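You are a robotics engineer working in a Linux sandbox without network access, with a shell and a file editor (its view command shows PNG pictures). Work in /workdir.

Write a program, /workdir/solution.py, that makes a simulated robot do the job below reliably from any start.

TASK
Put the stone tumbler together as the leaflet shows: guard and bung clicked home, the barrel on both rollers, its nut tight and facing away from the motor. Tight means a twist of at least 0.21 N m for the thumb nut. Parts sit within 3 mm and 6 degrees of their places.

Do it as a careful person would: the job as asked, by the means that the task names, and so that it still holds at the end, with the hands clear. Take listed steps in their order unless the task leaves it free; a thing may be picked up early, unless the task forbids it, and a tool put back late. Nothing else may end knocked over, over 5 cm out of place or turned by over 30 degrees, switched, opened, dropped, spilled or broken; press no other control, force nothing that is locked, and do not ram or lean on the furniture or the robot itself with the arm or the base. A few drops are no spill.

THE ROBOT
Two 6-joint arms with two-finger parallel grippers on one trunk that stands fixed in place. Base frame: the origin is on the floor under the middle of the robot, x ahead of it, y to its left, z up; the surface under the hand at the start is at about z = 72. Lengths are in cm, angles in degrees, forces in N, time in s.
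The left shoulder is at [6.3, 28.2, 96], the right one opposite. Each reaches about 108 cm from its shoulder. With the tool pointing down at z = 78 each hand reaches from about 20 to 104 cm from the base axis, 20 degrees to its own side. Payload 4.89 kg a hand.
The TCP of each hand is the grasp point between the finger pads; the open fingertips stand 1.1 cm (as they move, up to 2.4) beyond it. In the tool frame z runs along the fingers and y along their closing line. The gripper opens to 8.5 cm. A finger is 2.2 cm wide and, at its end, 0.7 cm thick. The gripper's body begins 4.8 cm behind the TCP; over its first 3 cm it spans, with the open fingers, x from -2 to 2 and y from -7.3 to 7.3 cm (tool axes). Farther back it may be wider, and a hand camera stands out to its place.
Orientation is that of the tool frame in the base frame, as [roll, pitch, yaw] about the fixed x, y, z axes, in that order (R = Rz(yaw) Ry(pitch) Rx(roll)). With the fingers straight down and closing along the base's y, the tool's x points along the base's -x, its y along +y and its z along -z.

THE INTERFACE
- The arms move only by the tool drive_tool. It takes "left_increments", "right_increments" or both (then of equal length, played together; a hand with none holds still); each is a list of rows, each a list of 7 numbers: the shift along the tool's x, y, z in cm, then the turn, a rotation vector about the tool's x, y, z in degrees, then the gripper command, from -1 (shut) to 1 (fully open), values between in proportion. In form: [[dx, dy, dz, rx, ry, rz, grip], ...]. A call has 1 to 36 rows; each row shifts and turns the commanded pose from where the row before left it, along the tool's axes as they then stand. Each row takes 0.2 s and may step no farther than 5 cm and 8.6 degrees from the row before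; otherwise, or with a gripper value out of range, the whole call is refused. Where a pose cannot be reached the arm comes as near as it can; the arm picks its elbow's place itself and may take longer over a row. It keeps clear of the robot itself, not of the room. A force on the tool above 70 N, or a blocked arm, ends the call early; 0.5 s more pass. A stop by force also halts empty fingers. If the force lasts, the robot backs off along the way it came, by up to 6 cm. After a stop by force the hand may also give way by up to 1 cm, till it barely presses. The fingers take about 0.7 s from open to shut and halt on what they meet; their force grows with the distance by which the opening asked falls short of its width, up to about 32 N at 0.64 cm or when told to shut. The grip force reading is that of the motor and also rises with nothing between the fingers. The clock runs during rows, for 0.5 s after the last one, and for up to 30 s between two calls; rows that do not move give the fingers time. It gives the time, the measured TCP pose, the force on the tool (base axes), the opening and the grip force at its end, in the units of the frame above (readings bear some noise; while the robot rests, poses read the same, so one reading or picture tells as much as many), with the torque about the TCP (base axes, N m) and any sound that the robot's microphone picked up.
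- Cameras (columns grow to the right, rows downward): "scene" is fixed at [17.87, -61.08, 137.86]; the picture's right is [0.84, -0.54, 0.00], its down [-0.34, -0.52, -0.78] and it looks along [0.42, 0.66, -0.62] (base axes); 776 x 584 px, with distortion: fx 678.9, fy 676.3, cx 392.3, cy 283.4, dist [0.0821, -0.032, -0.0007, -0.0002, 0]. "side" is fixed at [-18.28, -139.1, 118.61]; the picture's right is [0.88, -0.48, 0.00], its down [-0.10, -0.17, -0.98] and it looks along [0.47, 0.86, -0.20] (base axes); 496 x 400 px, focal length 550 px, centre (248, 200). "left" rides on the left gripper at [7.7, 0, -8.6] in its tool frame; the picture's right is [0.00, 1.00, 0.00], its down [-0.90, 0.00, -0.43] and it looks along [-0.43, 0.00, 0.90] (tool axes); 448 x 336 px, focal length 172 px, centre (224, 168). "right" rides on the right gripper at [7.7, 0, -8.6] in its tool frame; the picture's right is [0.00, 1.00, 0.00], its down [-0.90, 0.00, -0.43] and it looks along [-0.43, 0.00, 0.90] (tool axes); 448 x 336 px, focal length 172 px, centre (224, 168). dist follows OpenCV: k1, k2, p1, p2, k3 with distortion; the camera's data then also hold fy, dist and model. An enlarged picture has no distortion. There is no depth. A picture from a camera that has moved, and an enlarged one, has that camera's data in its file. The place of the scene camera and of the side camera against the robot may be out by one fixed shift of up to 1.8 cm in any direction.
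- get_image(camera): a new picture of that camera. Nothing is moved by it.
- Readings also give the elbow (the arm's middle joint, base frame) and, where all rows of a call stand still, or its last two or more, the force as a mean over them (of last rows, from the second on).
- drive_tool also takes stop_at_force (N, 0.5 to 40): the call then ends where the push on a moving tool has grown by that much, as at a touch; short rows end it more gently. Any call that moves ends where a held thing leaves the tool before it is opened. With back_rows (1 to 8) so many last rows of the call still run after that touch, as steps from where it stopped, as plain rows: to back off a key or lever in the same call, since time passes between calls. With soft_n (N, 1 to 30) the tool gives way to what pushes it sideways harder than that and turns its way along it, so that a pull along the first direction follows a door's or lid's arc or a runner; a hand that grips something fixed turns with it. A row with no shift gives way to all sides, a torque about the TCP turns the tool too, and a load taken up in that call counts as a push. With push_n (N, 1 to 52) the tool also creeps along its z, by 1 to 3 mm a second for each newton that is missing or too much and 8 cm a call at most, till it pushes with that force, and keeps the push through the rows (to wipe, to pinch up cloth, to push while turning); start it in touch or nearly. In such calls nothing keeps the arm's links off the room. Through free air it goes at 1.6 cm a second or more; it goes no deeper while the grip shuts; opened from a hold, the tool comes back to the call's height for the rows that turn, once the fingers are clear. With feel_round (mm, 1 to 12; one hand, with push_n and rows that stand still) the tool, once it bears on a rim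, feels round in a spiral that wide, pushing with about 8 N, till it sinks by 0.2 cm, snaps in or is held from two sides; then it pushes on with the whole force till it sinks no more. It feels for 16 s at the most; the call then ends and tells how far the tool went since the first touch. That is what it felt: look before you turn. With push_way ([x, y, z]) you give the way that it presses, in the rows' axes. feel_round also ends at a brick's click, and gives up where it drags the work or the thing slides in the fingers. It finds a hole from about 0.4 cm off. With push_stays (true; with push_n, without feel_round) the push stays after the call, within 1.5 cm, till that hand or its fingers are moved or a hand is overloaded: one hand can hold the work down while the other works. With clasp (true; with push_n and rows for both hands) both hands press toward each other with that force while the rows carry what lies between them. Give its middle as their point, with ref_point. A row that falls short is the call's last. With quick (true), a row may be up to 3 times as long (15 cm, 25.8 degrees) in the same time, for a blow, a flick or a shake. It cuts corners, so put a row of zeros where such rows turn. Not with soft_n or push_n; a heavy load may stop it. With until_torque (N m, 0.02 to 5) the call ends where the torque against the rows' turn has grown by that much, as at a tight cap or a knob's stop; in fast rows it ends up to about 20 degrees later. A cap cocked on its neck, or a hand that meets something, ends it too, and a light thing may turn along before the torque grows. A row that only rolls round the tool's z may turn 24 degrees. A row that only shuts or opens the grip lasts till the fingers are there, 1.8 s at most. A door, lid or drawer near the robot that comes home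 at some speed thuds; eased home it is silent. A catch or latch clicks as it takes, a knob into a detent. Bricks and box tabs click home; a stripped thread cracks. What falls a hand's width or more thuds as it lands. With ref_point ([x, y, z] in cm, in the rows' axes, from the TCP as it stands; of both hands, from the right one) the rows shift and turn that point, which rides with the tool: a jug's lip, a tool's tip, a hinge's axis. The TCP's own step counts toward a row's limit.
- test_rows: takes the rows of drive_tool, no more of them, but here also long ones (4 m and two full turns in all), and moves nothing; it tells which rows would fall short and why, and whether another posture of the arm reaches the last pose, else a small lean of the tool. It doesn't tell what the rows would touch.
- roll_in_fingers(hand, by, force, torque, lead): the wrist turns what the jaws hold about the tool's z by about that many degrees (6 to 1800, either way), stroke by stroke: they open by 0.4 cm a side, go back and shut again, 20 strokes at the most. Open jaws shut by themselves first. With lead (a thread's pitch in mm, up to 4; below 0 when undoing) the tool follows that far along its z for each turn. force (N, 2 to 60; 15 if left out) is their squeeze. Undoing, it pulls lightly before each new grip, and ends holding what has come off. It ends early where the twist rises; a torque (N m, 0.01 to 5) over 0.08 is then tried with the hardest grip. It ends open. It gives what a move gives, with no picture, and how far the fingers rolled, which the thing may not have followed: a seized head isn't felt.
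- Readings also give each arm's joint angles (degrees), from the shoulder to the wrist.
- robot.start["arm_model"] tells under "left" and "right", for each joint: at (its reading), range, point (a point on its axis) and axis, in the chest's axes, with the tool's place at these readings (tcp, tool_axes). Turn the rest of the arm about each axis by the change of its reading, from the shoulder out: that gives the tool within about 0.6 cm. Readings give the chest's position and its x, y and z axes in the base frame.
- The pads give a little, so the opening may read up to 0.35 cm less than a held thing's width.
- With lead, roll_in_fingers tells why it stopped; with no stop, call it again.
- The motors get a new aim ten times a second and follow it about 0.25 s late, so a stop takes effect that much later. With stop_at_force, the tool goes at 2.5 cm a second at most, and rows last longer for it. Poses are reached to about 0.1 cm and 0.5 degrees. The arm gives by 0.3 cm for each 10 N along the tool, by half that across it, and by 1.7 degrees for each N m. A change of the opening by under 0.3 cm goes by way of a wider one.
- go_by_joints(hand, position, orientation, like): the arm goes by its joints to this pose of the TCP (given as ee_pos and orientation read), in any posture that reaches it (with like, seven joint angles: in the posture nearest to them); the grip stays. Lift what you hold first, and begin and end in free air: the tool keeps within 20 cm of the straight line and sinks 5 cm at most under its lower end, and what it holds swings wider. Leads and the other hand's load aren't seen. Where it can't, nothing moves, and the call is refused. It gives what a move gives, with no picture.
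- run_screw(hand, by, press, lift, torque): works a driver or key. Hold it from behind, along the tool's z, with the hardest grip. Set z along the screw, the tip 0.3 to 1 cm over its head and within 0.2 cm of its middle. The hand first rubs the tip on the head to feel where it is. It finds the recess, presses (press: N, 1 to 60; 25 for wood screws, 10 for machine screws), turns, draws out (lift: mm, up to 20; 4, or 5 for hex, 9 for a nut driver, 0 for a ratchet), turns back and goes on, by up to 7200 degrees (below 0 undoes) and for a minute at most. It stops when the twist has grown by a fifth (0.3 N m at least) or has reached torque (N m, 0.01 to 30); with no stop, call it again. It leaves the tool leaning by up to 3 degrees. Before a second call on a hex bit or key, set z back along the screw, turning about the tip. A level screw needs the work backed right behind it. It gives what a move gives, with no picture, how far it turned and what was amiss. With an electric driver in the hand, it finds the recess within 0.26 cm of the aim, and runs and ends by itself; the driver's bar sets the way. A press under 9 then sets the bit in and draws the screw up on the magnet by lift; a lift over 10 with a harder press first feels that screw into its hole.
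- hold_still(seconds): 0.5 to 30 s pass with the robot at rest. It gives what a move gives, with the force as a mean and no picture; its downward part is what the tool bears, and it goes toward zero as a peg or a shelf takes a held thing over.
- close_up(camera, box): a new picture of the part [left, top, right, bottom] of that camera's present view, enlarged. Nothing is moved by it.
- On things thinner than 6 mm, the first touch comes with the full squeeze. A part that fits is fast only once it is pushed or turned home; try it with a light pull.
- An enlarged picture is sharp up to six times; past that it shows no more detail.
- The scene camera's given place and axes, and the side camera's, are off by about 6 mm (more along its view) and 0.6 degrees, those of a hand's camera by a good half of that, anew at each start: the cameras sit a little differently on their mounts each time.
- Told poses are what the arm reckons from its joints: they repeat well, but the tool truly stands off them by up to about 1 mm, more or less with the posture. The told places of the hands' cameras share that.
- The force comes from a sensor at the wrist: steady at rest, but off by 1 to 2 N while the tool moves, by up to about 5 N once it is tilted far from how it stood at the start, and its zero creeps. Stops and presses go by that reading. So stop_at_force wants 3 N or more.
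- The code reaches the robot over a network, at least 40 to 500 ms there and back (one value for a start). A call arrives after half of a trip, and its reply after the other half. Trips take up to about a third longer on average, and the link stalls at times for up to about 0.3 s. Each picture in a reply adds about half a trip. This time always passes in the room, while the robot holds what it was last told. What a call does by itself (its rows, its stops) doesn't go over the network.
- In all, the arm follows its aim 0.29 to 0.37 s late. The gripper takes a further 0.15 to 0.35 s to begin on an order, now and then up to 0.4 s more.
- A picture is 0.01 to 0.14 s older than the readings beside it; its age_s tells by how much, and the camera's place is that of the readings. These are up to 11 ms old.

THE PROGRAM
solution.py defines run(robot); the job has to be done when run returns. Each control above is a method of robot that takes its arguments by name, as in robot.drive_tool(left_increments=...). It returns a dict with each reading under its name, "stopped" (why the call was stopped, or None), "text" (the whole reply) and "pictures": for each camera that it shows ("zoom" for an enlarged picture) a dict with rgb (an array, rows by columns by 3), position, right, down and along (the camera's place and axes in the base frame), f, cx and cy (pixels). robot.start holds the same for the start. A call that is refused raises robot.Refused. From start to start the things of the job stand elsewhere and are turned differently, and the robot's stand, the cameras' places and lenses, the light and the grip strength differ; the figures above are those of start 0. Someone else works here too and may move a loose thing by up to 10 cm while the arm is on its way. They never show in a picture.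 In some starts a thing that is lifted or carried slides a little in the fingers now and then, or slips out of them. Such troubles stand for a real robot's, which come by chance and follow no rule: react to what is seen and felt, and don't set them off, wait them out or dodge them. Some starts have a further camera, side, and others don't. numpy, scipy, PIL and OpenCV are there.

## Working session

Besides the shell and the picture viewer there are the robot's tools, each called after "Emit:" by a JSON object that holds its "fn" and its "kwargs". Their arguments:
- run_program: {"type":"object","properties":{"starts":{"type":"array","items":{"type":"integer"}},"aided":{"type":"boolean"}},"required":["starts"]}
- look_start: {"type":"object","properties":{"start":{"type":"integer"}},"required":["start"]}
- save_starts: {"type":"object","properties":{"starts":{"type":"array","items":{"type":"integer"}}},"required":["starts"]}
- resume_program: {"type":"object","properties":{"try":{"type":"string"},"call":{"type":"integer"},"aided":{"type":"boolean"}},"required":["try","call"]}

Start 0 reads:
clock: 0.0
left_ee_pos: [54.66, 29.66, 104.14]
left_orientation: [-180.0, 0.0, -179.9]
left_contact_force: [0.0, 0.0, 0.0]
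left_moment: [0.0, 0.0, 0.0]
left_grip_width: 8.52
left_finger_force: 0.2
left_joint angles: [-1.2, 0.7, 0.0, 104.3, 105.0, 90.0, -1.2]
left_elbow: [6.51, 41.32, 138.48]
right_ee_pos: [54.39, -13.45, 108.47]
right_orientation: [179.9, 0.0, -180.0]
right_contact_force: [0.0, 0.0, 0.0]
right_moment: [0.0, 0.0, 0.0]
right_grip_width: 8.52
right_finger_force: 0.0
right_joint angles: [16.7, 7.7, 0.0, 90.3, 98.0, 90.0, 16.7]
right_elbow: [11.33, -39.7, 138.11]
chest position: [-0.0, 0.01, 96.0]
chest axes: [[1.0, 0.0004, 0.0], [-0.0004, 1.0, 0.0], [0.0, 0.0, 1.0]]
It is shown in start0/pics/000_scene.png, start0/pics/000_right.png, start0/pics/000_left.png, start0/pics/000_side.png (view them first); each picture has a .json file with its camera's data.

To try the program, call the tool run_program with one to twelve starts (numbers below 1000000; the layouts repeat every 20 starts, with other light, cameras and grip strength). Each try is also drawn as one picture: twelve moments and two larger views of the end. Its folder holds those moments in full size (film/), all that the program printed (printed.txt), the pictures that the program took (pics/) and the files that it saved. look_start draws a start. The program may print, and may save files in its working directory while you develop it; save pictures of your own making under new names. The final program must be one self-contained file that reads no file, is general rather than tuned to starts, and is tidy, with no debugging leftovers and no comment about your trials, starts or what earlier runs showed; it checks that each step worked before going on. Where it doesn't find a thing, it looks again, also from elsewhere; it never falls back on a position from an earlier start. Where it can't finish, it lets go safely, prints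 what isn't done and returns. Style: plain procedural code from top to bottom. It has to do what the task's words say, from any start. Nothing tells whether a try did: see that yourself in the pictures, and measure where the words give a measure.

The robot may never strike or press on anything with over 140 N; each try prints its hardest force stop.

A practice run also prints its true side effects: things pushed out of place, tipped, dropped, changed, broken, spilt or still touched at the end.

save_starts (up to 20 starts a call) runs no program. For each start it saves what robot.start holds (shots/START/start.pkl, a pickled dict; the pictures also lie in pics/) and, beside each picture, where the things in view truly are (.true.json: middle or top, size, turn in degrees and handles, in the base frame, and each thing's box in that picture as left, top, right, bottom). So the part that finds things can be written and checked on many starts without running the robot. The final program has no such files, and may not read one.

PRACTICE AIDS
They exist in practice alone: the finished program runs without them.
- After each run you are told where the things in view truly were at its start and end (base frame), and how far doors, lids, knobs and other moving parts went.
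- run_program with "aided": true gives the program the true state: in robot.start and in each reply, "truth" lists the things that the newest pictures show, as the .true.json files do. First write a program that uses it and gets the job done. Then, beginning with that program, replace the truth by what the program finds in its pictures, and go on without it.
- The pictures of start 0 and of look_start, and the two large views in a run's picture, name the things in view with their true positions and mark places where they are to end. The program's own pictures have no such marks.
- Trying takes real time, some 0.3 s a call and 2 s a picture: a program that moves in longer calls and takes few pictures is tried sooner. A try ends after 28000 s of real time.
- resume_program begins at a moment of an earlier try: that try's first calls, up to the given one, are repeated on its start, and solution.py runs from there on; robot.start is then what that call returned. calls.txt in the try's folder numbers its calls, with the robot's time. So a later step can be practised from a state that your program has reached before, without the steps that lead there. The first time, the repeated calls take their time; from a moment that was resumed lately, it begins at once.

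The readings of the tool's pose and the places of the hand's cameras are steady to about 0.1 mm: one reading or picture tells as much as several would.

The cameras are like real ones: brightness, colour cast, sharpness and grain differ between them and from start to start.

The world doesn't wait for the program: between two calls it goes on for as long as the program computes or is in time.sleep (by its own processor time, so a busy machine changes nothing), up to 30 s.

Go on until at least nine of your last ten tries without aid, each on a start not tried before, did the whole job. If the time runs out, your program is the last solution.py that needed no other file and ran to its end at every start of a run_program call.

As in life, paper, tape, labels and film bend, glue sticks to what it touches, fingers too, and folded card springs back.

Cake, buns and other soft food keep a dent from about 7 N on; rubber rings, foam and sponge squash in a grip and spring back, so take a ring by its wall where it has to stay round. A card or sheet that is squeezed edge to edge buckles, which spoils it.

```bash
cd /workdir && ls -laR . | head -60 && cat start0/pics/*.json | head -150; nproc; python3 -V
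```

```text
.:
total 16
drwxr-xr-x  4 agent agent 4096 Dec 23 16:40 .
drwxr-xr-x 22 root  root  4096 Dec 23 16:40 ..
drwxr-xr-x  2 agent agent 4096 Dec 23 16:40 pics
drwxr-xr-x  3 agent agent 4096 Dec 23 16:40 start0

./pics:
total 8
drwxr-xr-x 2 agent agent 4096 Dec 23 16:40 .
drwxr-xr-x 4 agent agent 4096 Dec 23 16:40 ..

./start0:
total 12
drwxr-xr-x 3 agent agent 4096 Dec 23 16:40 .
drwxr-xr-x 4 agent agent 4096 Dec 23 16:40 ..
drwxr-xr-x 2 agent agent 4096 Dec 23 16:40 pics

./start0/pics:
total 1420
drwxr-xr-x 2 agent agent   4096 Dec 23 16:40 .
drwxr-xr-x 3 agent agent   4096 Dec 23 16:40 ..
-rw-r--r-- 1 agent agent    192 Jan  1  1970 000_left.json
-rw-r--r-- 1 agent agent 223891 Jan  1  1970 000_left.png
-rw-r--r-- 1 agent agent    193 Jan  1  1970 000_right.json
-rw-r--r-- 1 agent agent 224534 Jan  1  1970 000_right.png
-rw-r--r-- 1 agent agent    275 Jan  1  1970 000_scene.json
-rw-r--r-- 1 agent agent 669019 Jan  1  1970 000_scene.png
-rw-r--r-- 1 agent agent    195 Jan  1  1970 000_side.json
-rw-r--r-- 1 agent agent 305616 Jan  1  1970 000_side.png
{"position": [47.02, 29.56, 112.79], "right": [-0.001, 1.0, 0.0009], "down": [0.9026, 0.0005, 0.4303], "along": [0.4303, 0.0013, -0.9026], "f": 172.0, "cx": 224.0, "cy": 168.0, "age_s": 0.013}{"position": [46.68, -13.57, 117.11], "right": [-0.0006, 1.0, 0.0009], "down": [0.9024, 0.0002, 0.4309], "along": [0.4309, 0.001, -0.9024], "f": 172.0, "cx": 224.0, "cy": 168.0, "age_s": 0.025}{"position": [17.87, -61.08, 137.86], "right": [0.8418, -0.5397, 0.0], "down": [-0.3352, -0.5229, -0.7837], "along": [0.423, 0.6598, -0.6211], "f": 678.9, "cx": 392.3, "cy": 283.4, "fy": 676.3, "dist": [0.0821, -0.032, -0.0007, -0.0002, 0], "model": "radial", "age_s": 0.067}{"position": [-18.28, -139.1, 118.61], "right": [0.8751, -0.484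, 0.0], "down": [-0.0951, -0.172, -0.9805], "along": [0.4746, 0.858, -0.1966], "f": 549.5, "cx": 248.0, "cy": 200.0, "age_s": 0.079}2
Python 3.13.15
```

View /workdir/start0/pics/000_scene.png

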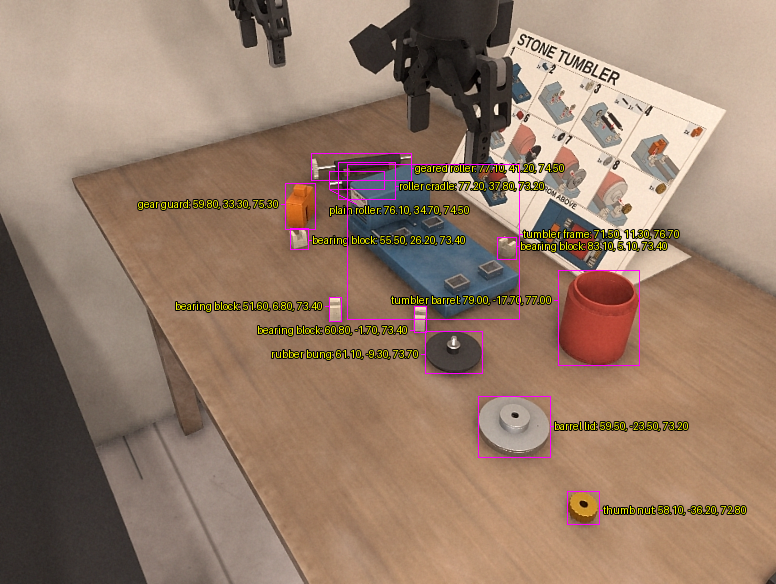

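View /workdir/start0/pics/000_right.png

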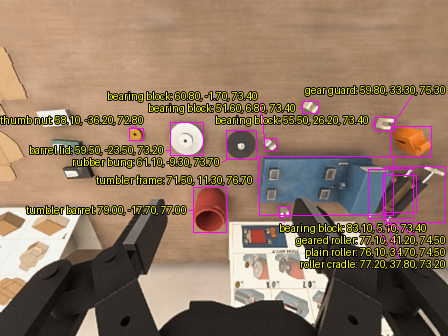

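View /workdir/start0/pics/000_left.png

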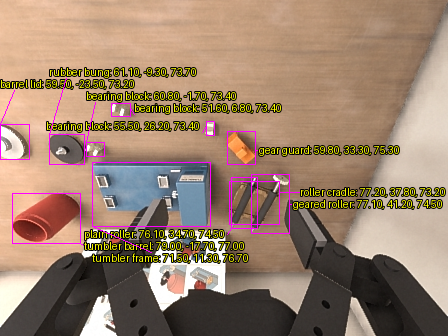

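View /workdir/start0/pics/000_side.png

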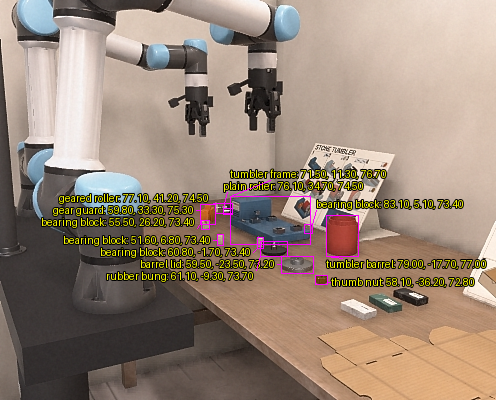

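Emit:
{"fn": "save_starts", "kwargs": {"starts": [0,1,2,3,4,5,6,7,8,9,10,11,12,13,14,15,16,17,18,19]}}

```text
shots/0: start.pkl, pics/000_scene.true.json, pics/000_right.true.json, pics/000_left.true.json, pics/000_side.true.json
shots/1: start.pkl, pics/000_scene.true.json, pics/000_right.true.json, pics/000_left.true.json, pics/000_side.true.json
shots/2: start.pkl, pics/000_scene.true.json, pics/000_right.true.json, pics/000_left.true.json, pics/000_side.true.json
shots/3: start.pkl, pics/000_scene.true.json, pics/000_right.true.json, pics/000_left.true.json, pics/000_side.true.json
shots/4: start.pkl, pics/000_scene.true.json, pics/000_right.true.json, pics/000_left.true.json, pics/000_side.true.json
shots/5: start.pkl, pics/000_scene.true.json, pics/000_right.true.json, pics/000_left.true.json, pics/000_side.true.json
shots/6: start.pkl, pics/000_scene.true.json, pics/000_right.true.json, pics/000_left.true.json, pics/000_side.true.json
shots/7: start.pkl, pics/000_scene.true.json, pics/000_right.true.json, pics/000_left.true.json, pics/000_side.true.json
shots/8: start.pkl, pics/000_scene.true.json, pics/000_right.true.json, pics/000_left.true.json, pics/000_side.true.json
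shots/9: start.pkl, pics/000_scene.true.json, pics/000_right.true.json, pics/000_left.true.json, pics/000_side.true.json
shots/10: start.pkl, pics/000_scene.true.json, pics/000_right.true.json, pics/000_left.true.json, pics/000_side.true.json
shots/11: start.pkl, pics/000_scene.true.json, pics/000_right.true.json, pics/000_left.true.json, pics/000_side.true.json
shots/12: start.pkl, pics/000_scene.true.json, pics/000_right.true.json, pics/000_left.true.json, pics/000_side.true.json
shots/13: start.pkl, pics/000_scene.true.json, pics/000_right.true.json, pics/000_left.true.json, pics/000_side.true.json
shots/14: start.pkl, pics/000_scene.true.json, pics/000_right.true.json, pics/000_left.true.json, pics/000_side.true.json
shots/15: start.pkl, pics/000_scene.true.json, pics/000_right.true.json, pics/000_left.true.json, pics/000_side.true.json
shots/16: start.pkl, pics/000_scene.true.json, pics/000_right.true.json, pics/000_left.true.json, pics/000_side.true.json
shots/17: start.pkl, pics/000_scene.true.json, pics/000_right.true.json, pics/000_left.true.json, pics/000_side.true.json
shots/18: start.pkl, pics/000_scene.true.json, pics/000_right.true.json, pics/000_left.true.json, pics/000_side.true.json
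shots/19: start.pkl, pics/000_scene.true.json, pics/000_right.true.json, pics/000_left.true.json, pics/000_side.true.json
```

```bash
cd /workdir && cat > solution.py <<'EOF'
import numpy as np
from PIL import Image
def run(robot):
    s = robot.start
    for k,v in s.items():
        if k not in ('pictures',):
            print(k, repr(v)[:3000])
    print([m for m in dir(robot) if not m.startswith('_')])
    def cu(cam, box, name):
        r = robot.close_up(camera=cam, box=box)
        p = r['pictures']['zoom']
        print(name, p['rgb'].shape, {k:v for k,v in p.items() if k!='rgb'}, r['text'])
        Image.fromarray(p['rgb']).save(name+'.png')
    cu('scene',[430,20,740,300],'leaf')
    cu('scene',[470,30,630,150],'leaf1')
    cu('scene',[570,70,730,190],'leaf2')
    cu('scene',[500,130,700,280],'leaf3')
    cu('scene',[330,150,530,320],'frame')
    cu('scene',[270,140,420,260],'rollers')
    cu('scene',[400,260,660,540],'barrel')
EOF
```

```text
(no output)
```

Emit:
{"fn": "run_program", "kwargs": {"starts": [0], "aided": true}}

```text
start 0: the program ran to its end; ended at 3 s after 7 calls; force stops 0; side effects: none; picture: runs/002_start0/film.png
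truly, at the start (base frame, cm): bearing block middle [51.6, 6.8, 73.4], turned -29.0 degrees; bearing block middle [83.1, 5.1, 73.4], turned -167.0 degrees; bearing block middle [55.5, 26.2, 73.4], turned -95.0 degrees; bearing block middle [60.8, -1.7, 73.4], turned 141.0 degrees; geared roller middle [77.1, 41.2, 74.5], turned -108.0 degrees; plain roller middle [76.1, 34.7, 74.5], turned -108.0 degrees; tumbler barrel middle [79.0, -17.7, 77.0], turned -21.0 degrees; barrel lid middle [59.5, -23.5, 73.2], turned -67.0 degrees; gear guard middle [59.8, 33.3, 75.3], turned -47.0 degrees; rubber bung middle [61.1, -9.3, 73.7], turned 4.0 degrees; thumb nut middle [58.1, -36.2, 72.8], turned -14.0 degrees; tumbler frame middle [71.5, 11.3, 76.7], turned -90.0 degrees; roller cradle middle [77.2, 37.8, 73.2], turned -108.0 degrees
truly, at the end (base frame, cm): bearing block middle [51.6, 6.8, 73.4], turned -29.0 degrees; bearing block middle [83.1, 5.1, 73.4], turned -167.0 degrees; bearing block middle [55.5, 26.2, 73.4], turned -95.0 degrees; bearing block middle [60.8, -1.7, 73.4], turned 141.0 degrees; geared roller middle [77.1, 41.2, 74.5], turned -108.0 degrees; plain roller middle [76.1, 34.7, 74.5], turned -108.0 degrees; tumbler barrel middle [79.0, -17.7, 77.0], turned -21.0 degrees; barrel lid middle [59.5, -23.5, 73.2], turned -67.0 degrees; gear guard middle [59.8, 33.3, 75.3], turned -47.0 degrees; rubber bung middle [61.1, -9.3, 73.7], turned 4.0 degrees; thumb nut middle [58.1, -36.2, 72.8], turned -14.0 degrees; tumbler frame middle [71.5, 11.3, 76.7], turned -90.0 degrees; roller cradle middle [77.2, 37.8, 73.2], turned -108.0 degrees
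 -13.49, 26.68]], 'axis': [[0.0, 0.0, 1.0], [-0.2873, 0.9578, 0.0], [0.0, 0.0, 0.0], [-0.2873, 0.9578, 0.0], [0.2873, -0.9578, 0.0], [-0.9578, -0.2873, -0.001], [0.0007, 0.0011, -1.0]], 'slides': [False, False, False, False, False, False, False], 'tcp': [54.39, -13.47, 12.47], 'tool_axes': [[-1.0, -0.0004, -0.0007], [-0.0004, 1.0, 0.0011], [0.0007, 0.0011, -1.0]]}}
['Refused', 'start']
leaf (584, 776, 3) {'position': array([ 17.87, -61.08, 137.86]), 'right': array([ 0.8418, -0.5397,  0.    ]), 'down': array([-0.3352, -0.5229, -0.7837]), 'along': array([ 0.423 ,  0.6598, -0.6211]), 'f': 1426.2, 'cx': -9.8, 'cy': 548.6, 'age_s': 0.101} 2.10 times; it has an f, cx and cy of its own
leaf1 (584, 776, 3) {'position': array([ 17.87, -61.08, 137.86]), 'right': array([ 0.8418, -0.5397,  0.    ]), 'down': array([-0.3352, -0.5229, -0.7837]), 'along': array([ 0.423 ,  0.6598, -0.6211]), 'f': 3327.2, 'cx': -375.8, 'cy': 1231.3, 'age_s': 0.085} 4.90 times; it has an f, cx and cy of its own
leaf2 (584, 776, 3) {'position': array([ 17.87, -61.08, 137.86]), 'right': array([ 0.8418, -0.5397,  0.    ]), 'down': array([-0.3352, -0.5229, -0.7837]), 'along': array([ 0.423 ,  0.6598, -0.6211]), 'f': 3315.8, 'cx': -849.9, 'cy': 1032.3, 'age_s': 0.079} 4.88 times; it has an f, cx and cy of its own
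leaf3 (584, 776, 3) {'position': array([ 17.87, -61.08, 137.86]), 'right': array([ 0.8418, -0.5397,  0.    ]), 'down': array([-0.3352, -0.5229, -0.7837]), 'along': array([ 0.423 ,  0.6598, -0.6211]), 'f': 2646.4, 'cx': -411.7, 'cy': 596.3, 'age_s': 0.092} 3.90 times; it has an f, cx and cy of its own
frame (584, 776, 3) {'position': array([ 17.87, -61.08, 137.86]), 'right': array([ 0.8418, -0.5397,  0.    ]), 'down': array([-0.3352, -0.5229, -0.7837]), 'along': array([ 0.423 ,  0.6598, -0.6211]), 'f': 2329.2, 'cx': 259.2, 'cy': 457.6, 'age_s': 0.086} 3.43 times; it has an f, cx and cy of its own
rollers (584, 776, 3) {'position': array([ 17.87, -61.08, 137.86]), 'right': array([ 0.8418, -0.5397,  0.    ]), 'down': array([-0.3352, -0.5229, -0.7837]), 'along': array([ 0.423 ,  0.6598, -0.6211]), 'f': 3304.4, 'cx': 617.3, 'cy': 697.5, 'age_s': 0.08} 4.87 times; it has an f, cx and cy of its own
barrel (584, 776, 3) {'position': array([ 17.87, -61.08, 137.86]), 'right': array([ 0.8418, -0.5397,  0.    ]), 'down': array([-0.3352, -0.5229, -0.7837]), 'along': array([ 0.423 ,  0.6598, -0.6211]), 'f': 1422.9, 'cx': 102.6, 'cy': 49.2, 'age_s': 0.094} 2.10 times; it has an f, cx and cy of its own
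```

```bash
cd /workdir && ls -R runs | head -50; cat runs/002_start0/printed.txt | cut -c1-6000; cat shots/0/pics/000_scene.true.json
```

```text
runs:
002_start0

runs/002_start0:
barrel.png
calls.txt
film
film.png
frame.png
leaf.png
leaf1.png
leaf2.png
leaf3.png
pics
printed.txt
rollers.png
solution.py

runs/002_start0/film:
00_0s.png
01_0s.png
02_0s.png
03_0s.png
04_0s.png
05_0s.png
06_3s.png
07_3s.png
08_3s.png
09_3s.png
10_3s.png
11_3s.png

runs/002_start0/pics:
000_left.json
000_left.png
000_right.json
000_right.png
000_scene.json
000_scene.png
000_side.json
000_side.png
001_zoom.json
001_zoom.png
002_zoom.json
002_zoom.png
003_zoom.json
003_zoom.png
004_zoom.json
004_zoom.png
005_zoom.json
stopped None
text 'clock: 0.0\nleft_ee_pos: [54.66, 29.66, 104.14]\nleft_orientation: [-180.0, 0.0, -179.9]\nleft_contact_force: [0.0, 0.0, 0.0]\nleft_moment: [0.0, 0.0, 0.0]\nleft_grip_width: 8.52\nleft_finger_force: 0.2\nleft_joint angles: [-1.2, 0.7, 0.0, 104.3, 105.0, 90.0, -1.2]\nleft_elbow: [6.51, 41.32, 138.48]\nright_ee_pos: [54.39, -13.45, 108.47]\nright_orientation: [179.9, 0.0, -180.0]\nright_contact_force: [0.0, 0.0, 0.0]\nright_moment: [0.0, 0.0, 0.0]\nright_grip_width: 8.52\nright_finger_force: 0.0\nright_joint angles: [16.7, 7.7, 0.0, 90.3, 98.0, 90.0, 16.7]\nright_elbow: [11.33, -39.7, 138.11]\nchest position: [-0.0, 0.01, 96.0]\nchest axes: [[1.0, 0.0004, 0.0], [-0.0004, 1.0, 0.0], [0.0, 0.0, 1.0]]'
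clock 0.0
left_ee_pos [54.66, 29.66, 104.14]
left_orientation [-180.0, 0.0, -179.9]
left_contact_force [0.0, 0.0, 0.0]
left_moment [0.0, 0.0, 0.0]
left_grip_width 8.52
left_finger_force 0.2
left_joint angles [-1.2, 0.7, 0.0, 104.3, 105.0, 90.0, -1.2]
left_elbow [6.51, 41.32, 138.48]
right_ee_pos [54.39, -13.45, 108.47]
right_orientation [179.9, 0.0, -180.0]
right_contact_force [0.0, 0.0, 0.0]
right_moment [0.0, 0.0, 0.0]
right_grip_width 8.52
right_finger_force 0.0
right_joint angles [16.7, 7.7, 0.0, 90.3, 98.0, 90.0, 16.7]
right_elbow [11.33, -39.7, 138.11]
chest position [-0.0, 0.01, 96.0]
chest axes [[1.0, 0.0004, 0.0], [-0.0004, 1.0, 0.0], [0.0, 0.0, 1.0]]
truth [{'name': 'bearing block', 'centre': [51.6, 6.8, 73.4], 'size': [1.6, 2.4, 2.7], 'yaw': -29.0, 'tilt': 0, 'foot_top_z': [72.0, 74.7]}, {'name': 'bearing block', 'centre': [83.1, 5.1, 73.4], 'size': [1.6, 2.4, 2.7], 'yaw': -167.0, 'tilt': 0, 'foot_top_z': [72.0, 74.7]}, {'name': 'bearing block', 'centre': [55.5, 26.2, 73.4], 'size': [1.6, 2.4, 2.7], 'yaw': -95.0, 'tilt': 0, 'foot_top_z': [72.0, 74.7]}, {'name': 'bearing block', 'centre': [60.8, -1.7, 73.4], 'size': [1.6, 2.4, 2.7], 'yaw': 141.0, 'tilt': 0, 'foot_top_z': [72.0, 74.7]}, {'name': 'geared roller', 'centre': [77.1, 41.2, 74.5], 'size': [3.6, 3.6, 19.8], 'yaw': -108.0, 'tilt': 90, 'foot_top_z': [72.6, 76.4]}, {'name': 'plain roller', 'centre': [76.1, 34.7, 74.5], 'size': [2.2, 2.2, 17.6], 'yaw': -108.0, 'tilt': 90, 'foot_top_z': [73.3, 75.7]}, {'name': 'tumbler barrel', 'centre': [79.0, -17.7, 77.0], 'size': [9.0, 9.0, 10.0], 'yaw': -21.0, 'tilt': 0, 'foot_top_z': [72.0, 82.0]}, {'name': 'barrel lid', 'centre': [59.5, -23.5, 73.2], 'size': [8.5, 8.5, 2.5], 'yaw': -67.0, 'tilt': 0, 'foot_top_z': [72.0, 74.5]}, {'name': 'gear guard', 'centre': [59.8,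 33.3, 75.3], 'size': [2.9, 6.2, 6.6], 'yaw': -47.0, 'tilt': 0, 'foot_top_z': [72.0, 78.6]}, {'name': 'rubber bung', 'centre': [61.1, -9.3, 73.7], 'size': [7.8, 7.8, 3.5], 'yaw': 4.0, 'tilt': 0, 'foot_top_z': [72.0, 75.5]}, {'name': 'thumb nut', 'centre': [58.1, -36.2, 72.8], 'size': [3.0, 3.0, 1.6], 'yaw': -14.0, 'tilt': 0, 'foot_top_z': [72.0, 73.6]}, {'name': 'tumbler frame', 'centre': [71.5, 11.3, 76.7], 'size': [28.5, 14.0, 9.5], 'yaw': -90.0, 'tilt': 0, 'foot_top_z': [72.0, 81.5]}, {'name': 'roller cradle', 'centre': [77.2, 37.8, 73.2], 'size': [11.0, 11.0, 2.4], 'yaw': -108.0, 'tilt': 0, 'foot_top_z': [72.0, 74.4]}]
arm_model {'left': {'at': [-1.21, 0.72, 0.0, 104.3, 105.02, 90.03, -1.17], 'range': [[-170.0, 170.0], [-95.0, 112.0], [0.0, 0.0], [2.0, 164.0], [-66.0, 273.0], [-170.0, 170.0], [-175.0, 175.0]], 'point': [[6.0, 42.0, 0.0], [6.29, 28.2, 0.0], [6.29, 28.2, 0.0], [6.55, 41.31, 42.5], [44.4, 42.11, 32.34], [44.67, 29.41, 32.34], [54.67, 29.63, 22.34]], 'axis': [[0.0, 0.0, -1.0], [-0.0211, 0.9998, 0.0], [0.0, 0.0, 0.0], [-0.0211, 0.9998, 0.0], [0.0211, -0.9998, 0.0], [0.9998, 0.0211, 0.0002], [-0.0001, -0.0004, 1.0]], 'slides': [False, False, False, False, False, False, False], 'tcp': [54.67, 29.64, 8.14], 'tool_axes': [[-1.0, -0.0007, -0.0001], [-0.0007, 1.0, 0.0004], [0.0001, 0.0004, -1.0]]}, 'right': {'at': [16.7, 7.72, 0.0, 90.27, 98.04, 89.95, 16.68], 'range': [[-170.0, 170.0], [-95.0, 112.0], [0.0, 0.0], [2.0, 164.0], [-66.0, 273.0], [-170.0, 170.0], [-175.0, 175.0]], 'point': [[6.0, -42.0, 0.0], [2.04, -28.78, 0.0], [2.04, -28.78, 0.0], [11.26, -39.69, 42.12], [48.45, -28.54, 36.67], [44.8, -16.37, 36.67], [54.38, -13.49, 26.68]], 'axis': [[0.0, 0.0, 1.0], [-0.2873, 0.9578, 0.0], [0.0, 0.0, 0.0], [-0.2873, 0.9578, 0.0], [0.2873, -0.9578, 0.0], [-0.9578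, -0.2873, -0.001], [0.0007, 0.0011, -1.0]], 'slides': [False, False, False, False, False, False, False], 'tcp': [54.39, -13.47, 12.47], 'tool_axes': [[-1.0, -0.0004, -0.0007], [-0.0004, 1.0, 0.0011], [0.0007, 0.0011, -1.0]]}}
['Refused', 'start']
leaf (584, 776, 3) {'position': array([ 17.87, -61.08, 137.86]), 'right': array([ 0.8418, -0.5397,  0.    ]), 'down': array([-0.3352, -0.5229, -0.7837]), 'along': array([ 0.423 ,  0.6598, -0.6211]), 'f': 1426.2, 'cx': -9.8, 'cy': 548.6, 'age_s': 0.101} 2.10 times; it has an f, cx and cy of its own
leaf1 (584, 776, 3) {'position': array([ 17.87, -61.08, 137.86]), 'right': array([ 0.8418, -0.5397,  0.    ]), 'down': array([-0.3352, -0.5229, -0.7837]), 'along': array([ 0.423 ,  0.6598, -0.6211]), 'f': 3327.2, 'cx': -375.8, 'cy': 1231.3, 'age_s': 0.085} 4.90 times; it has an f, cx and cy of its own
leaf2 (584, 776, 3) {'position': array([ 17.87, -61.08, 137.86]), 'right': array([ 0.8418, -0.5397,  0.    ]), 'down': array([-0.3352, -0.5229, -0.7837]), 'along': array([ 0.423 ,  0.6598, -0.6211]), 'f': 3315.8, 'cx': -849.9, 'cy': 1032.3, 'age_s': 0.079} 4.88 times; it has an f, cx and cy of its own
leaf3 (584, 776, 3) {'position': array([ 17.87, -61.08, 137.86]), 'right': array([ 0.8418, -0.5397,  0.    ]), 'down': array([-0.3352, -0.5229, -0.7837]), 'along': array([ 0.423 ,  0.6598, -0.6211]), 'f': 2646.4, 'cx': -411.7, 'cy': 596.3, 'age_s': 0.092} 3.90 times; it has an f, cx and cy of its own
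frame (584, 776, 3) {'position': array([ 17.87, -61.08, 137.86]), 'right': array([ 0.8418, -0.5397,  0.    ]), 'down': array([-0.3352, -0.5229, -0.7837]), 'along': array([ 0.423 ,  0.6598, -0.6211]), 'f': 2329.2, 'cx': 259.2, 'cy': 457.6, 'age_s': 0.086} 3.43 times; it has an f, cx and cy of its own
rollers (584, 776, 3) {'position': array([ 17.87, -61.08, 137.86]), 'right': array([ 0.8418, -0.5397,  0.    ]), 'down': array([-0.3352, -0.5229, -0.7837]), 'along': array([ 0.423 ,  0.6598, -0.6211]), 'f': 3304.4, 'cx': 617.3, 'cy': 697.5, 'age_s': 0.08} 4.87 times; it has an f, cx and cy of its own
barrel (584, 776, 3) {'position': array([ 17.87, -61.08, 137.86]), 'right': array([ 0.8418, -0.5397,  0.    ]), 'down': array([-0.3352, -0.5229, -0.7837]), 'along': array([ 0.423 ,  0.6598, -0.6211]), 'f': 1422.9, 'cx': 102.6, 'cy': 49.2, 'age_s': 0.094} 2.10 times; it has an f, cx and cy of its own
{"time_s": 0.0, "things": [{"name": "bearing block", "centre": [51.6, 6.8, 73.4], "size": [1.6, 2.4, 2.7], "yaw": -29.0, "tilt": 0, "foot_top_z": [72.0, 74.7], "box": [329, 297, 341, 321]}, {"name": "bearing block", "centre": [83.1, 5.1, 73.4], "size": [1.6, 2.4, 2.7], "yaw": -167.0, "tilt": 0, "foot_top_z": [72.0, 74.7], "box": [497, 237, 516, 259]}, {"name": "bearing block", "centre": [55.5, 26.2, 73.4], "size": [1.6, 2.4, 2.7], "yaw": -95.0, "tilt": 0, "foot_top_z": [72.0, 74.7], "box": [290, 228, 308, 249]}, {"name": "bearing block", "centre": [60.8, -1.7, 73.4], "size": [1.6, 2.4, 2.7], "yaw": 141.0, "tilt": 0, "foot_top_z": [72.0, 74.7], "box": [414, 306, 426, 332]}, {"name": "geared roller", "centre": [77.1, 41.2, 74.5], "size": [3.6, 3.6, 19.8], "yaw": -108.0, "tilt": 90, "foot_top_z": [72.6, 76.4], "box": [311, 153, 411, 180]}, {"name": "plain roller", "centre": [76.1, 34.7,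 74.5], "size": [2.2, 2.2, 17.6], "yaw": -108.0, "tilt": 90, "foot_top_z": [73.3, 75.7], "box": [329, 171, 384, 189]}, {"name": "tumbler barrel", "centre": [79.0, -17.7, 77.0], "size": [9.0, 9.0, 10.0], "yaw": -21.0, "tilt": 0, "foot_top_z": [72.0, 82.0], "box": [558, 270, 639, 365]}, {"name": "barrel lid", "centre": [59.5, -23.5, 73.2], "size": [8.5, 8.5, 2.5], "yaw": -67.0, "tilt": 0, "foot_top_z": [72.0, 74.5], "box": [478, 396, 550, 457]}, {"name": "gear guard", "centre": [59.8, 33.3, 75.3], "size": [2.9, 6.2, 6.6], "yaw": -47.0, "tilt": 0, "foot_top_z": [72.0, 78.6], "box": [285, 183, 315, 229]}, {"name": "rubber bung", "centre": [61.1, -9.3, 73.7], "size": [7.8, 7.8, 3.5], "yaw": 4.0, "tilt": 0, "foot_top_z": [72.0, 75.5], "box": [425, 331, 482, 373]}, {"name": "thumb nut", "centre": [58.1, -36.2, 72.8], "size": [3.0, 3.0, 1.6], "yaw": -14.0, "tilt": 0, "foot_top_z": [72.0, 73.6], "box": [567, 491, 599, 524]}, {"name": "tumbler frame", "centre": [71.5, 11.3, 76.7], "size": [28.5, 14.0, 9.5], "yaw": -90.0, "tilt": 0, "foot_top_z": [72.0, 81.5], "box": [347, 164, 519, 319]}, {"name": "roller cradle", "centre": [77.2, 37.8, 73.2], "size": [11.0, 11.0, 2.4], "yaw": -108.0, "tilt": 0, "foot_top_z": [72.0, 74.4], "box": [338, 162, 395, 199]}]}
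```

View /workdir/runs/002_start0/leaf.png

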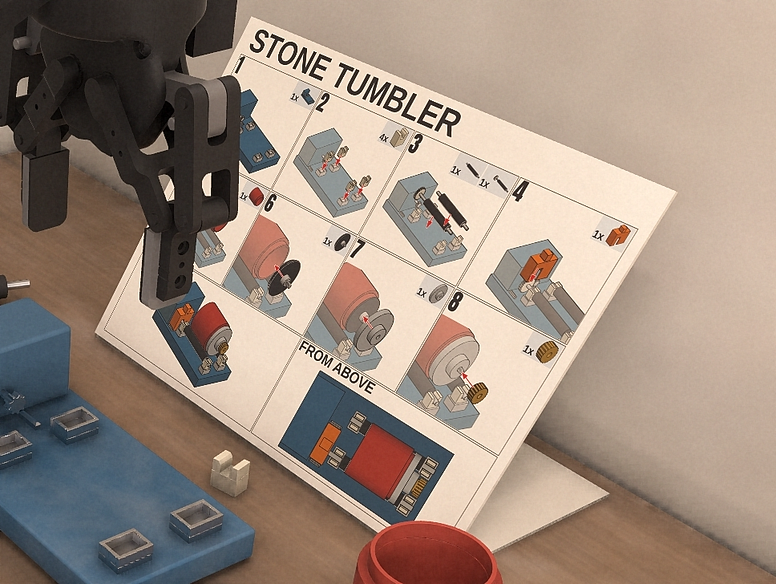

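View /workdir/runs/002_start0/frame.png

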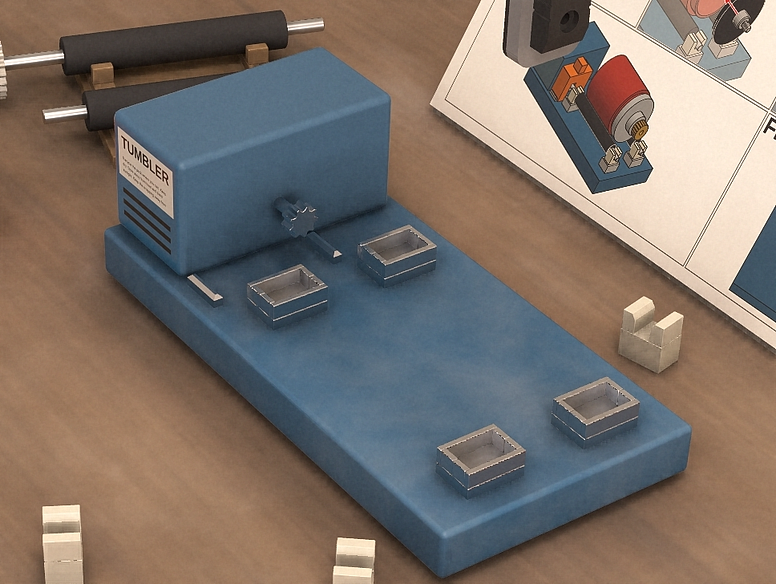

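View /workdir/runs/002_start0/rollers.png

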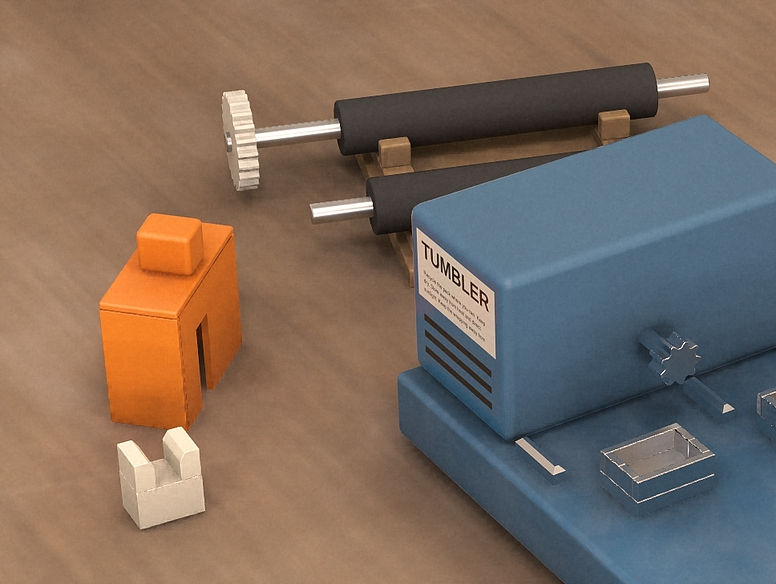

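View /workdir/runs/002_start0/barrel.png

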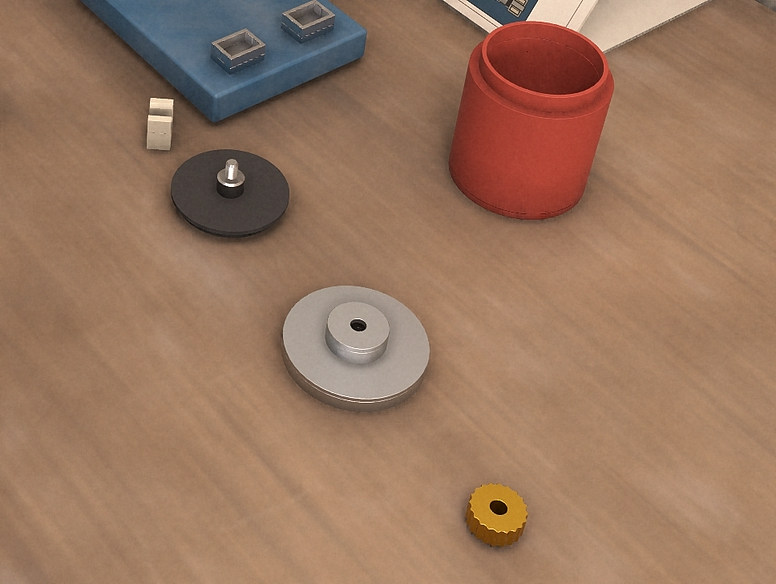

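```bash
cd /workdir && mkdir -p w && cat > w/montage.py <<'EOF'
import sys
from PIL import Image, ImageDraw
def montage(files, out, cols, w=None, label=True):
    ims=[Image.open(f).convert('RGB') for f in files]
    if w: ims=[i.resize((w,int(i.height*w/i.width)),Image.LANCZOS) for i in ims]
    W=max(i.width for i in ims);H=max(i.height for i in ims)
    rows=(len(ims)+cols-1)//cols
    M=Image.new('RGB',(W*cols,H*rows))
    for k,i in enumerate(ims):
        if label: ImageDraw.Draw(i).text((3,3),'/'.join(files[k].split('/')[-3:]),fill=(255,255,0))
        M.paste(i,((k%cols)*W,(k//cols)*H))
    M.save(out)
if __name__=='__main__':
    montage(sys.argv[4:],sys.argv[1],int(sys.argv[2]),int(sys.argv[3]) or None)
EOF
python3 w/montage.py w/m1.png 4 480 $(for i in 0 1 2 3 4 5 6 7 8 9 10 11; do echo shots/$i/pics/000_scene.png; done)
python3 w/montage.py w/m2.png 4 480 $(for i in 12 13 14 15 16 17 18 19; do echo shots/$i/pics/000_scene.png; done)
python3 - <<'EOF'
import json,glob,pickle
for i in range(20):
    s=pickle.load(open(f'shots/{i}/start.pkl','rb'))
    th={}
    for f in glob.glob(f'shots/{i}/pics/*.true.json'):
        for t in json.load(open(f))['things']:
            th[(t['name'],tuple(t['centre']))]=t
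    print(i, 'L',s['left_ee_pos'],'R',s['right_ee_pos'],'chest',s['chest position'],'scene',s['pictures']['scene']['position'], s['pictures']['scene']['rgb'].shape, s['pictures']['left']['f'], s['pictures']['left']['rgb'].shape)
    print('   ', '; '.join(f"{k[0].split()[-2][:4]}{k[0].split()[-1][:4]} {t['centre']} {t['yaw']:.0f}" for k,t in sorted(th.items())))
    if i==0: sz={k[0]:t['size'] for k,t in th.items()}
    for k,t in th.items():
        if sz.get(k[0])!=t['size']: print('   DIFF',k[0],t['size'])
EOF
```

```text
0 L [54.66, 29.66, 104.14] R [54.39, -13.45, 108.47] chest [-0.0, 0.01, 96.0] scene [ 17.87 -61.08 137.86] (584, 776, 3) 172.0 (336, 448, 3)
    barrlid [59.5, -23.5, 73.2] -67; bearbloc [51.6, 6.8, 73.4] -29; bearbloc [55.5, 26.2, 73.4] -95; bearbloc [60.8, -1.7, 73.4] 141; bearbloc [83.1, 5.1, 73.4] -167; gearguar [59.8, 33.3, 75.3] -47; gearroll [77.1, 41.2, 74.5] -108; plairoll [76.1, 34.7, 74.5] -108; rollcrad [77.2, 37.8, 73.2] -108; rubbbung [61.1, -9.3, 73.7] 4; thumnut [58.1, -36.2, 72.8] -14; tumbbarr [79.0, -17.7, 77.0] -21; tumbfram [71.5, 11.3, 76.7] -90
1 L [65.53, 42.73, 103.33] R [54.76, -12.0, 98.19] chest [0.01, 0.01, 96.01] scene [  3.12 -93.59 164.8 ] (584, 776, 3) 172.0 (336, 448, 3)Traceback (most recent call last):
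  File "<stdin>", line 9, in <module>
  File "<stdin>", line 9, in <genexpr>
IndexError: list index out of range
```

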